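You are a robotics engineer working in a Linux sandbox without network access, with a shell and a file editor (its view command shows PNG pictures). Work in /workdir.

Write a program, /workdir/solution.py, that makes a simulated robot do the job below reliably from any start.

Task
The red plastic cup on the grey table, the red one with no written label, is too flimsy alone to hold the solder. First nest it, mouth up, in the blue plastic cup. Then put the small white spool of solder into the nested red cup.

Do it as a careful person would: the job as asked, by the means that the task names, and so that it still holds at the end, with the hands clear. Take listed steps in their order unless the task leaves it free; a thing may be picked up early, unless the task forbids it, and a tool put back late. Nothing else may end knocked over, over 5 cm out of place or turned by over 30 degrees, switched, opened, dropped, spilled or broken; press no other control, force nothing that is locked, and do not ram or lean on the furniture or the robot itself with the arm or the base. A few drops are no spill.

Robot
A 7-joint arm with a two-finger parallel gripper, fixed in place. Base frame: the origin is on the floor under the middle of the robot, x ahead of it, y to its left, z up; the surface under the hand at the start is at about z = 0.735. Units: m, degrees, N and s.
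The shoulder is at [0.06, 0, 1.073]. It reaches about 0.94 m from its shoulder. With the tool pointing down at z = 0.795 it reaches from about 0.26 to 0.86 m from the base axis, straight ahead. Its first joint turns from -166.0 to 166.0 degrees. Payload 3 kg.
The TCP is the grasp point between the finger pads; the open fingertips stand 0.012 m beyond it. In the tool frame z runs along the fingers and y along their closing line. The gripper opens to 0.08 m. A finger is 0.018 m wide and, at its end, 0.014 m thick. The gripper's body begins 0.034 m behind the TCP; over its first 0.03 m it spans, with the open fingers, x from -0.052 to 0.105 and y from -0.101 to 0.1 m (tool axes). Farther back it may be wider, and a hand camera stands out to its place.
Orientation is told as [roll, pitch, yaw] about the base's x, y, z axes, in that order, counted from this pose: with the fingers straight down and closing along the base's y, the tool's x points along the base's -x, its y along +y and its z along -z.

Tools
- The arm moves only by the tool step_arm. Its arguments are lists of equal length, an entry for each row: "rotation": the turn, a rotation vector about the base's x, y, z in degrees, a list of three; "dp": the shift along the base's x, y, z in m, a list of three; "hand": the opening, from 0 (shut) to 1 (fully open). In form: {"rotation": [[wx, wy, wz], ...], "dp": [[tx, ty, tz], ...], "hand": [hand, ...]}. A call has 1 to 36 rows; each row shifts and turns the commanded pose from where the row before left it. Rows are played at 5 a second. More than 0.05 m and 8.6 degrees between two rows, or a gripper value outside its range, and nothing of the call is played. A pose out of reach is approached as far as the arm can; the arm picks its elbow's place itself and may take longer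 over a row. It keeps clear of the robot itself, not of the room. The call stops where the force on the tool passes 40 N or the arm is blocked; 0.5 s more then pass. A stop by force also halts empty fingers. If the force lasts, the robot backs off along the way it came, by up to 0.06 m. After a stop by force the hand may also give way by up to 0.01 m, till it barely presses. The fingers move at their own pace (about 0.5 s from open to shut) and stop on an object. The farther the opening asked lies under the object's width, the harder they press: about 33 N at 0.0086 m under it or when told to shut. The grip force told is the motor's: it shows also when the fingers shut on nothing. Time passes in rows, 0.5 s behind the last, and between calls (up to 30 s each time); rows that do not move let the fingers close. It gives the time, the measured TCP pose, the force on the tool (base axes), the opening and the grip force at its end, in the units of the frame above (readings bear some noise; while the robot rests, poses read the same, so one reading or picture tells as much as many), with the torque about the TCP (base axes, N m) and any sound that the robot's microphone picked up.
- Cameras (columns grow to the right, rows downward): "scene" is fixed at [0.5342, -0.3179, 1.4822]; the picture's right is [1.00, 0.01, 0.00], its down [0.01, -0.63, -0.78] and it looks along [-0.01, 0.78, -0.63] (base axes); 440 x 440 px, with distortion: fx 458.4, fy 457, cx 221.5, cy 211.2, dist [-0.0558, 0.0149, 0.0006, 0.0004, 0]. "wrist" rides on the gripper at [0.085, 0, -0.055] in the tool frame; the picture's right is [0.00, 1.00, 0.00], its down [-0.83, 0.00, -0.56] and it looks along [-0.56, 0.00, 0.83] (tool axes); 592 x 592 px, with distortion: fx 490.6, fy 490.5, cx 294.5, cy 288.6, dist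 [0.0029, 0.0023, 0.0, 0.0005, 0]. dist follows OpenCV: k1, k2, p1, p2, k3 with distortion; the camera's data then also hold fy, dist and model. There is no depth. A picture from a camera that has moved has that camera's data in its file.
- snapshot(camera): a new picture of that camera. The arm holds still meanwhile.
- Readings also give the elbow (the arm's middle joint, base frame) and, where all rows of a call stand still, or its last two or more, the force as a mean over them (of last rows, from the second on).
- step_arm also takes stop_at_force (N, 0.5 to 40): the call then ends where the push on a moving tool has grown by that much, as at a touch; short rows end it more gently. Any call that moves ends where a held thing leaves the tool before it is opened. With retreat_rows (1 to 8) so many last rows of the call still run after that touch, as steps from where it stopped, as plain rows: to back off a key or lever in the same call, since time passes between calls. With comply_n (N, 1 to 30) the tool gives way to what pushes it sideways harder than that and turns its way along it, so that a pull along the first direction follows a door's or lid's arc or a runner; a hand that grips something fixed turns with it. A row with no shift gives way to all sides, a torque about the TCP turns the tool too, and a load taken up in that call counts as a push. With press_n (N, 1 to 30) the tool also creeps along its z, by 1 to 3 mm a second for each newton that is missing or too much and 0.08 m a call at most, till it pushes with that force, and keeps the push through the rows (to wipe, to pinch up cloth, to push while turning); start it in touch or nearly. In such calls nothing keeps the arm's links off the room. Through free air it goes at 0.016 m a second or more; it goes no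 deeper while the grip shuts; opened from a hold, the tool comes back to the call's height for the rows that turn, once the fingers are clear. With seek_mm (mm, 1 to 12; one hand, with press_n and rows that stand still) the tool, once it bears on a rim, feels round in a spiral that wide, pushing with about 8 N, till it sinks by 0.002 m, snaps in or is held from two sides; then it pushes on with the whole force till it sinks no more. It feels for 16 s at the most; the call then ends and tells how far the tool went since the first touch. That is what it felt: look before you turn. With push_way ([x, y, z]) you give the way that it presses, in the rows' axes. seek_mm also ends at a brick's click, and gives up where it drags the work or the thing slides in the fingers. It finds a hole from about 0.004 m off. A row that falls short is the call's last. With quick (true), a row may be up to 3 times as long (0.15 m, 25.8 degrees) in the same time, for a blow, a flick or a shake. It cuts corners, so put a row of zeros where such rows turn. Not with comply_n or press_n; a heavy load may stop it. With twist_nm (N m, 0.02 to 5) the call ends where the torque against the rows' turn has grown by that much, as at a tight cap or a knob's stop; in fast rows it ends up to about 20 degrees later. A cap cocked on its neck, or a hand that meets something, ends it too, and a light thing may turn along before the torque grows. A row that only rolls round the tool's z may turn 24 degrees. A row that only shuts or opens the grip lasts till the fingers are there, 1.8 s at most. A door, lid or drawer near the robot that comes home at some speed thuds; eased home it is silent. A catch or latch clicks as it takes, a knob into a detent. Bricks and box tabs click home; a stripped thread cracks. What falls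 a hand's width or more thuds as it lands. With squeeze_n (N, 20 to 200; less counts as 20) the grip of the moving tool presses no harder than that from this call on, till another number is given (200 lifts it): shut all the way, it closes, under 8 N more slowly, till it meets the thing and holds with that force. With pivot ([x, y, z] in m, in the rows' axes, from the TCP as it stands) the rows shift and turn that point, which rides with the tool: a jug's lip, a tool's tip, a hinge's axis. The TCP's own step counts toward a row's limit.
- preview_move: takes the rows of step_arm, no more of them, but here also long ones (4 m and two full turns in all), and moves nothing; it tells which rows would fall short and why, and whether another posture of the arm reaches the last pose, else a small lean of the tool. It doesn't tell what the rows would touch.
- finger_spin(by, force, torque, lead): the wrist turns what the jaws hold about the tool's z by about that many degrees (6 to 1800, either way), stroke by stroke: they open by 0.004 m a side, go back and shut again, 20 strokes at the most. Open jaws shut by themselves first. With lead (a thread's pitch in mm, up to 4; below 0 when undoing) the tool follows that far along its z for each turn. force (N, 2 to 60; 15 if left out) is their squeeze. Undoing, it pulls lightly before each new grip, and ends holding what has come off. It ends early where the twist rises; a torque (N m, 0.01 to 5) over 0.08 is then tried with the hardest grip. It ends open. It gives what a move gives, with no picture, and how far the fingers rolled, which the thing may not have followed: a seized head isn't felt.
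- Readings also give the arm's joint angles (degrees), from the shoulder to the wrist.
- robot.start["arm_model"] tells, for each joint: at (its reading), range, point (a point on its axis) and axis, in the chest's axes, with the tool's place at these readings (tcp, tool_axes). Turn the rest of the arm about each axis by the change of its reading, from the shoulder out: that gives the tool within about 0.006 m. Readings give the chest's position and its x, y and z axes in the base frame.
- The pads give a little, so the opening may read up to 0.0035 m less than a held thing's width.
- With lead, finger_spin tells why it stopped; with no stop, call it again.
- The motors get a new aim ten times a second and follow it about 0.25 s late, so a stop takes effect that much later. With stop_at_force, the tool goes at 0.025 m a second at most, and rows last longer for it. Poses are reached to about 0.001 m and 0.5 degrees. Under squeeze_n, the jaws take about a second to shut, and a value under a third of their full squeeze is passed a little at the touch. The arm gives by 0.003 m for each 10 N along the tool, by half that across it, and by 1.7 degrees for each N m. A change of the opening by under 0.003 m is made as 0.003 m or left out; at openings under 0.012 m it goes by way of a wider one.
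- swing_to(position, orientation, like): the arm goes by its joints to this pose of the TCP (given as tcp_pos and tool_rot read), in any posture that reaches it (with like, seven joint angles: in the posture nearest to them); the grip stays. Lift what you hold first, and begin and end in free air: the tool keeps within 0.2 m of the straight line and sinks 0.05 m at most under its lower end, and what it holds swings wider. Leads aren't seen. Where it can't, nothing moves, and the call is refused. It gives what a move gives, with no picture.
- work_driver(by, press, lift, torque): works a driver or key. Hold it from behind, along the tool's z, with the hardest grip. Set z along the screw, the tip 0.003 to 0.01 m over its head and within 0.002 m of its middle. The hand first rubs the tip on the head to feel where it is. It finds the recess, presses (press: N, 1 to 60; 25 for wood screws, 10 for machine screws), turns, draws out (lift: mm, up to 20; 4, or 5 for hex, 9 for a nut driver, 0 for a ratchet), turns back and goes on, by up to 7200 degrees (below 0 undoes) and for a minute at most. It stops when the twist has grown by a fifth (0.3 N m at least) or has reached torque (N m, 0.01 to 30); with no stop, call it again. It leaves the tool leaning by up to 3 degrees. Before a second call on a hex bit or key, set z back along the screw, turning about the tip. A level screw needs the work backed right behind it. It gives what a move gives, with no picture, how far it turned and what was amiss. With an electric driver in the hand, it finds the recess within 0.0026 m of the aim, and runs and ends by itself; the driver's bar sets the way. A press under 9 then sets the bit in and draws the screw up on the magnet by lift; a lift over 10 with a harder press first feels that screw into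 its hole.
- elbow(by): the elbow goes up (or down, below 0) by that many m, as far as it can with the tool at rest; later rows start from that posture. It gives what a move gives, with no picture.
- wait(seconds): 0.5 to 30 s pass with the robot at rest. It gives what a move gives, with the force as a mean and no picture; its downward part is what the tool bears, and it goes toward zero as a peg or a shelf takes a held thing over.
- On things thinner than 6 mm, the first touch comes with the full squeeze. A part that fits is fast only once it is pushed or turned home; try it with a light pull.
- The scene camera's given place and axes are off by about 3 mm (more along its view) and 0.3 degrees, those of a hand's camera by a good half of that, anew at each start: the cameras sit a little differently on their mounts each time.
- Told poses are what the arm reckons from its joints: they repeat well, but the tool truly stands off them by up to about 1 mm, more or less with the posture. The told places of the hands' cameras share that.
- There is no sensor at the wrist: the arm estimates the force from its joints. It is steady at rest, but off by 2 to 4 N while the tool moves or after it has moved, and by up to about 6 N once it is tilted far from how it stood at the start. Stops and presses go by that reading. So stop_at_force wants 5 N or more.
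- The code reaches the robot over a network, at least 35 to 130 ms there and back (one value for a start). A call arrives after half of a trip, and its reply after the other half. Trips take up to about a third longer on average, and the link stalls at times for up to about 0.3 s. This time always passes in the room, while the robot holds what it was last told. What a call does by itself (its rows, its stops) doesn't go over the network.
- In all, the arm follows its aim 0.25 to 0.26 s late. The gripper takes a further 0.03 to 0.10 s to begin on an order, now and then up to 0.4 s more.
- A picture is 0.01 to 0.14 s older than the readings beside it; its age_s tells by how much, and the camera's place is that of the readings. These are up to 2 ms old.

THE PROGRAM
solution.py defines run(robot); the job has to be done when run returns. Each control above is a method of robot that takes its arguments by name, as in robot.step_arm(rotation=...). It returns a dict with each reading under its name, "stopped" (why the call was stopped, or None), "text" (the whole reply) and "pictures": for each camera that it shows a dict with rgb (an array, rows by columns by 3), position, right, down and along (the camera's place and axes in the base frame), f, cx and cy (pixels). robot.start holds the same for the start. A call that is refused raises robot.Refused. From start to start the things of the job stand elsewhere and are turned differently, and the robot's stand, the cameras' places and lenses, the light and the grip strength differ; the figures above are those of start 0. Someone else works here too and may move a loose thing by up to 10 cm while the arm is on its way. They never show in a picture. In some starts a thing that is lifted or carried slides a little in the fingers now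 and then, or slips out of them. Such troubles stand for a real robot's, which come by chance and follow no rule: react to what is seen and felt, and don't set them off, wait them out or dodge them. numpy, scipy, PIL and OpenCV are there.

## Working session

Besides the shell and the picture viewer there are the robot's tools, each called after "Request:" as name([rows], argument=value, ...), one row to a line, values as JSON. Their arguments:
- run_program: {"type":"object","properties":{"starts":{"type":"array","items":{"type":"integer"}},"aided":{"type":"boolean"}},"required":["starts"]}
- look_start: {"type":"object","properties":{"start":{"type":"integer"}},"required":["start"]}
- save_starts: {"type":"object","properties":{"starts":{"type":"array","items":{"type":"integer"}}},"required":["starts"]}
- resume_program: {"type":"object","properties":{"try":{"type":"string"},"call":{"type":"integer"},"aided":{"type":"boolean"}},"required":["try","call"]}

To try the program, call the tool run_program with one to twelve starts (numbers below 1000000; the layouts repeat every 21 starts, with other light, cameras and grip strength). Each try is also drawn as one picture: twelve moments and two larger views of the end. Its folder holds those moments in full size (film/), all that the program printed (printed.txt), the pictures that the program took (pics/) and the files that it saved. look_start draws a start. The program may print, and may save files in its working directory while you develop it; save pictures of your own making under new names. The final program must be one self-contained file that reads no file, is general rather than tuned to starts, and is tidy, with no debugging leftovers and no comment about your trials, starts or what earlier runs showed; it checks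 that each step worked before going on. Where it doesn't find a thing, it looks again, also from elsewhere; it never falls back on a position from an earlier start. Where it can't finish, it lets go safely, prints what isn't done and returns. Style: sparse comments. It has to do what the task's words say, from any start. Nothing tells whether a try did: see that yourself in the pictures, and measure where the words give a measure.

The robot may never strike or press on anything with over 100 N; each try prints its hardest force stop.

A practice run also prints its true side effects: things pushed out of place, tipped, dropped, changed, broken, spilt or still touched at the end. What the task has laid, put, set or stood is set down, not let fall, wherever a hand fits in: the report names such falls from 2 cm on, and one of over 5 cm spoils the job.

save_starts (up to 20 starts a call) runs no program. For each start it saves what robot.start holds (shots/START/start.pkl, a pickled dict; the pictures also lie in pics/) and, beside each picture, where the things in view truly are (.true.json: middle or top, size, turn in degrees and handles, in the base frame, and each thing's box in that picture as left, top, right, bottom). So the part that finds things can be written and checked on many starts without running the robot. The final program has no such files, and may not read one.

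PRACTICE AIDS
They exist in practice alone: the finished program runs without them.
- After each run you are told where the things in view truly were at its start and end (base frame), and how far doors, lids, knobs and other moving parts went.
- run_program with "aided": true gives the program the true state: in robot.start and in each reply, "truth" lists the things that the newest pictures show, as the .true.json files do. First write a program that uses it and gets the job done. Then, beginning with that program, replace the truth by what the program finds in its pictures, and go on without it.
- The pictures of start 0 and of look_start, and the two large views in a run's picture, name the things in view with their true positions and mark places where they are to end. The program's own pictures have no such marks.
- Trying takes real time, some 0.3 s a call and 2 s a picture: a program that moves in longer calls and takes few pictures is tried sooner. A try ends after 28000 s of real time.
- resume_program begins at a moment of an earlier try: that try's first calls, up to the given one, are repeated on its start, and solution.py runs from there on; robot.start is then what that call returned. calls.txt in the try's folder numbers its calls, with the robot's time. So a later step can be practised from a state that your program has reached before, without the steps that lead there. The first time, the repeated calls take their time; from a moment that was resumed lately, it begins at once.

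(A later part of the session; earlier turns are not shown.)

View /workdir/pics/ends.png

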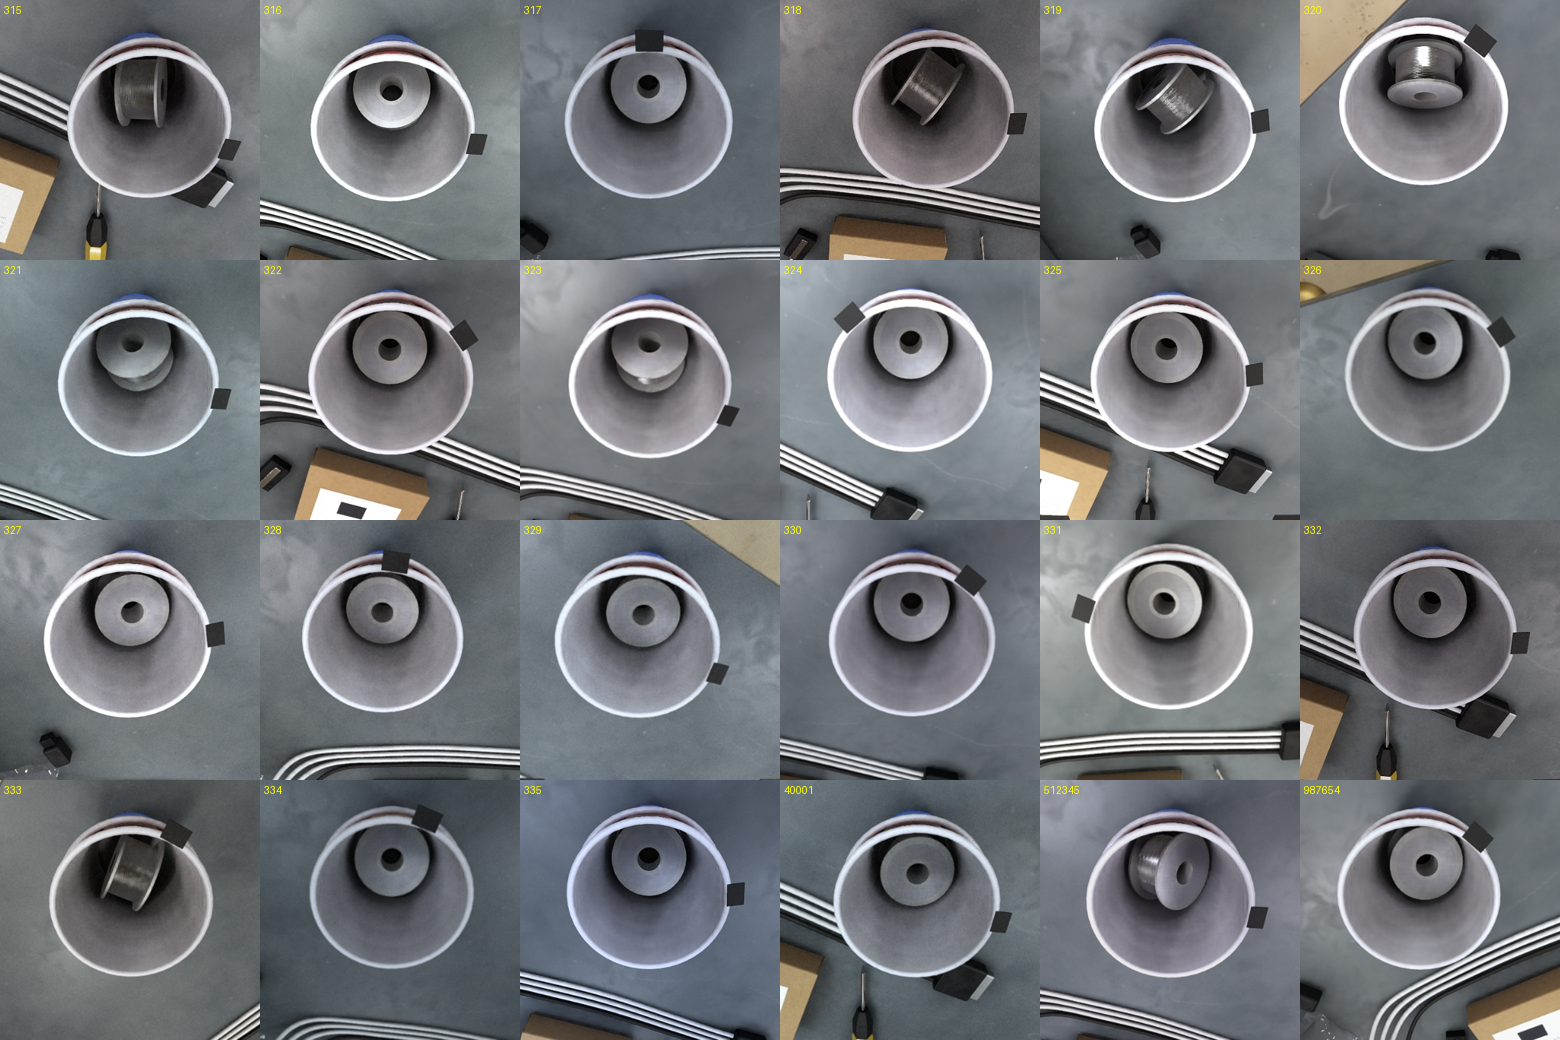

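```bash
cd /workdir/runs; for r in 011 012 013 015 018 024; do for d in ${r}_start*; do grep -q '^Done' $d/printed.txt || echo "$d: $(head -c 220 $d/printed.txt)"; done; done; ls -d 011_* 012_* 013_* 015_* 018_* 024_* | wc -l; head -3 015_start222/log.txt | cut -c1-220; head -3 013_start222/log.txt | cut -c1-220; grep -E "EXC|search|is_" 015_start247/log.txt | cut -c1-170 | head -14
```

```text
012_start219: Not done: nesting the red cup in the blue cup and putting the spool into the nested cup, because there is no room for the hand at the red cup.
013_start222: Not done: nesting the red cup in the blue cup and putting the spool into the nested cup, because there is no free way for the arm.
015_start222: Not done: nesting the red cup in the blue cup and putting the spool into the nested cup, because the arm fell short (None).
015_start247: Not done: putting the spool into the nested cup, because the spool is not in the fingers.
018_start1: Not done: nesting the red cup in the blue cup and putting the spool into the nested cup, because the arm could not rise to look around.
018_start3: Not done: nesting the red cup in the blue cup and putting the spool into the nested cup, because the blue cup and the red cup and the spool could not be found.
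018_start39: Not done: nesting the red cup in the blue cup and putting the spool into the nested cup, because the arm could not rise to look around.
024_start3: Not done: nesting the red cup in the blue cup and putting the spool into the nested cup, because the arm could not rise to look around.
52
  4.9 move (([-0.0936, 0.3898, 1.1564, 0.0, 0.0, 0.0],[-0.094, 0.3908, 1.27, 0.0, 0.0, 111.5118]),0.035)  -> False | [-0.0937, 0.3911, 1.2624, 0.1, -0.1, 104.5] F[-0.2, 0.0, 0.5] w0.0800 g0 J3 -30 
  5.8   move (([-0.0937, 0.3911, 1.2624, 0.1, -0.1, 104.5]),0.02)  -> True | [-0.0938, 0.3911, 1.2623, 0.1, -0.1, 104.4] F[-0.2, 0.0, 0.4] w0.0800 g0 J3 -30 
  5.8  back_off ()  -> None 
  0.0 survey ((red,blue,spool),54.45,(view))  -> EXC Trouble('there is no free way for the arm') 
  1.1   move (([-0.0936, 0.3898, 1.0964, 0.0, 0.0, 0.0]),0.02)  -> True | [-0.0936, 0.3898, 1.0964, 0.0, 0.0, 0.0] F[0.2, 0.1, 0.1] w0.0800 g0 J3 10 
  1.1  back_off ()  -> None 
 39.0 is_nested ()  -> True 
 57.0 fill_cup ()  -> EXC Trouble('the spool is not in the fingers') 
 61.1 is_filled ()  -> False 
 76.9  take (spool,fn,0.08,40)  -> EXC Trouble('the spool is not in the fingers') 
 76.9 fill_cup ()  -> EXC Trouble('the spool is not in the fingers') 
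 82.3 is_filled ()  -> False 
 96.3  take (spool,fn,0.08,40)  -> EXC Trouble('the spool is not in the fingers') 
 96.3 fill_cup ()  -> EXC Trouble('the spool is not in the fingers') 
101.8 is_filled ()  -> False 
114.6  take (spool,fn,0.08,40)  -> EXC Trouble('the spool is not in the fingers') 
114.6 fill_cup ()  -> EXC Trouble('the spool is not in the fingers') 
119.9 is_filled ()  -> False 
134.5  take (spool,fn,0.08,40)  -> EXC Trouble('the spool is not in the fingers') 
134.5 fill_cup ()  -> EXC Trouble('the spool is not in the fingers') 
```

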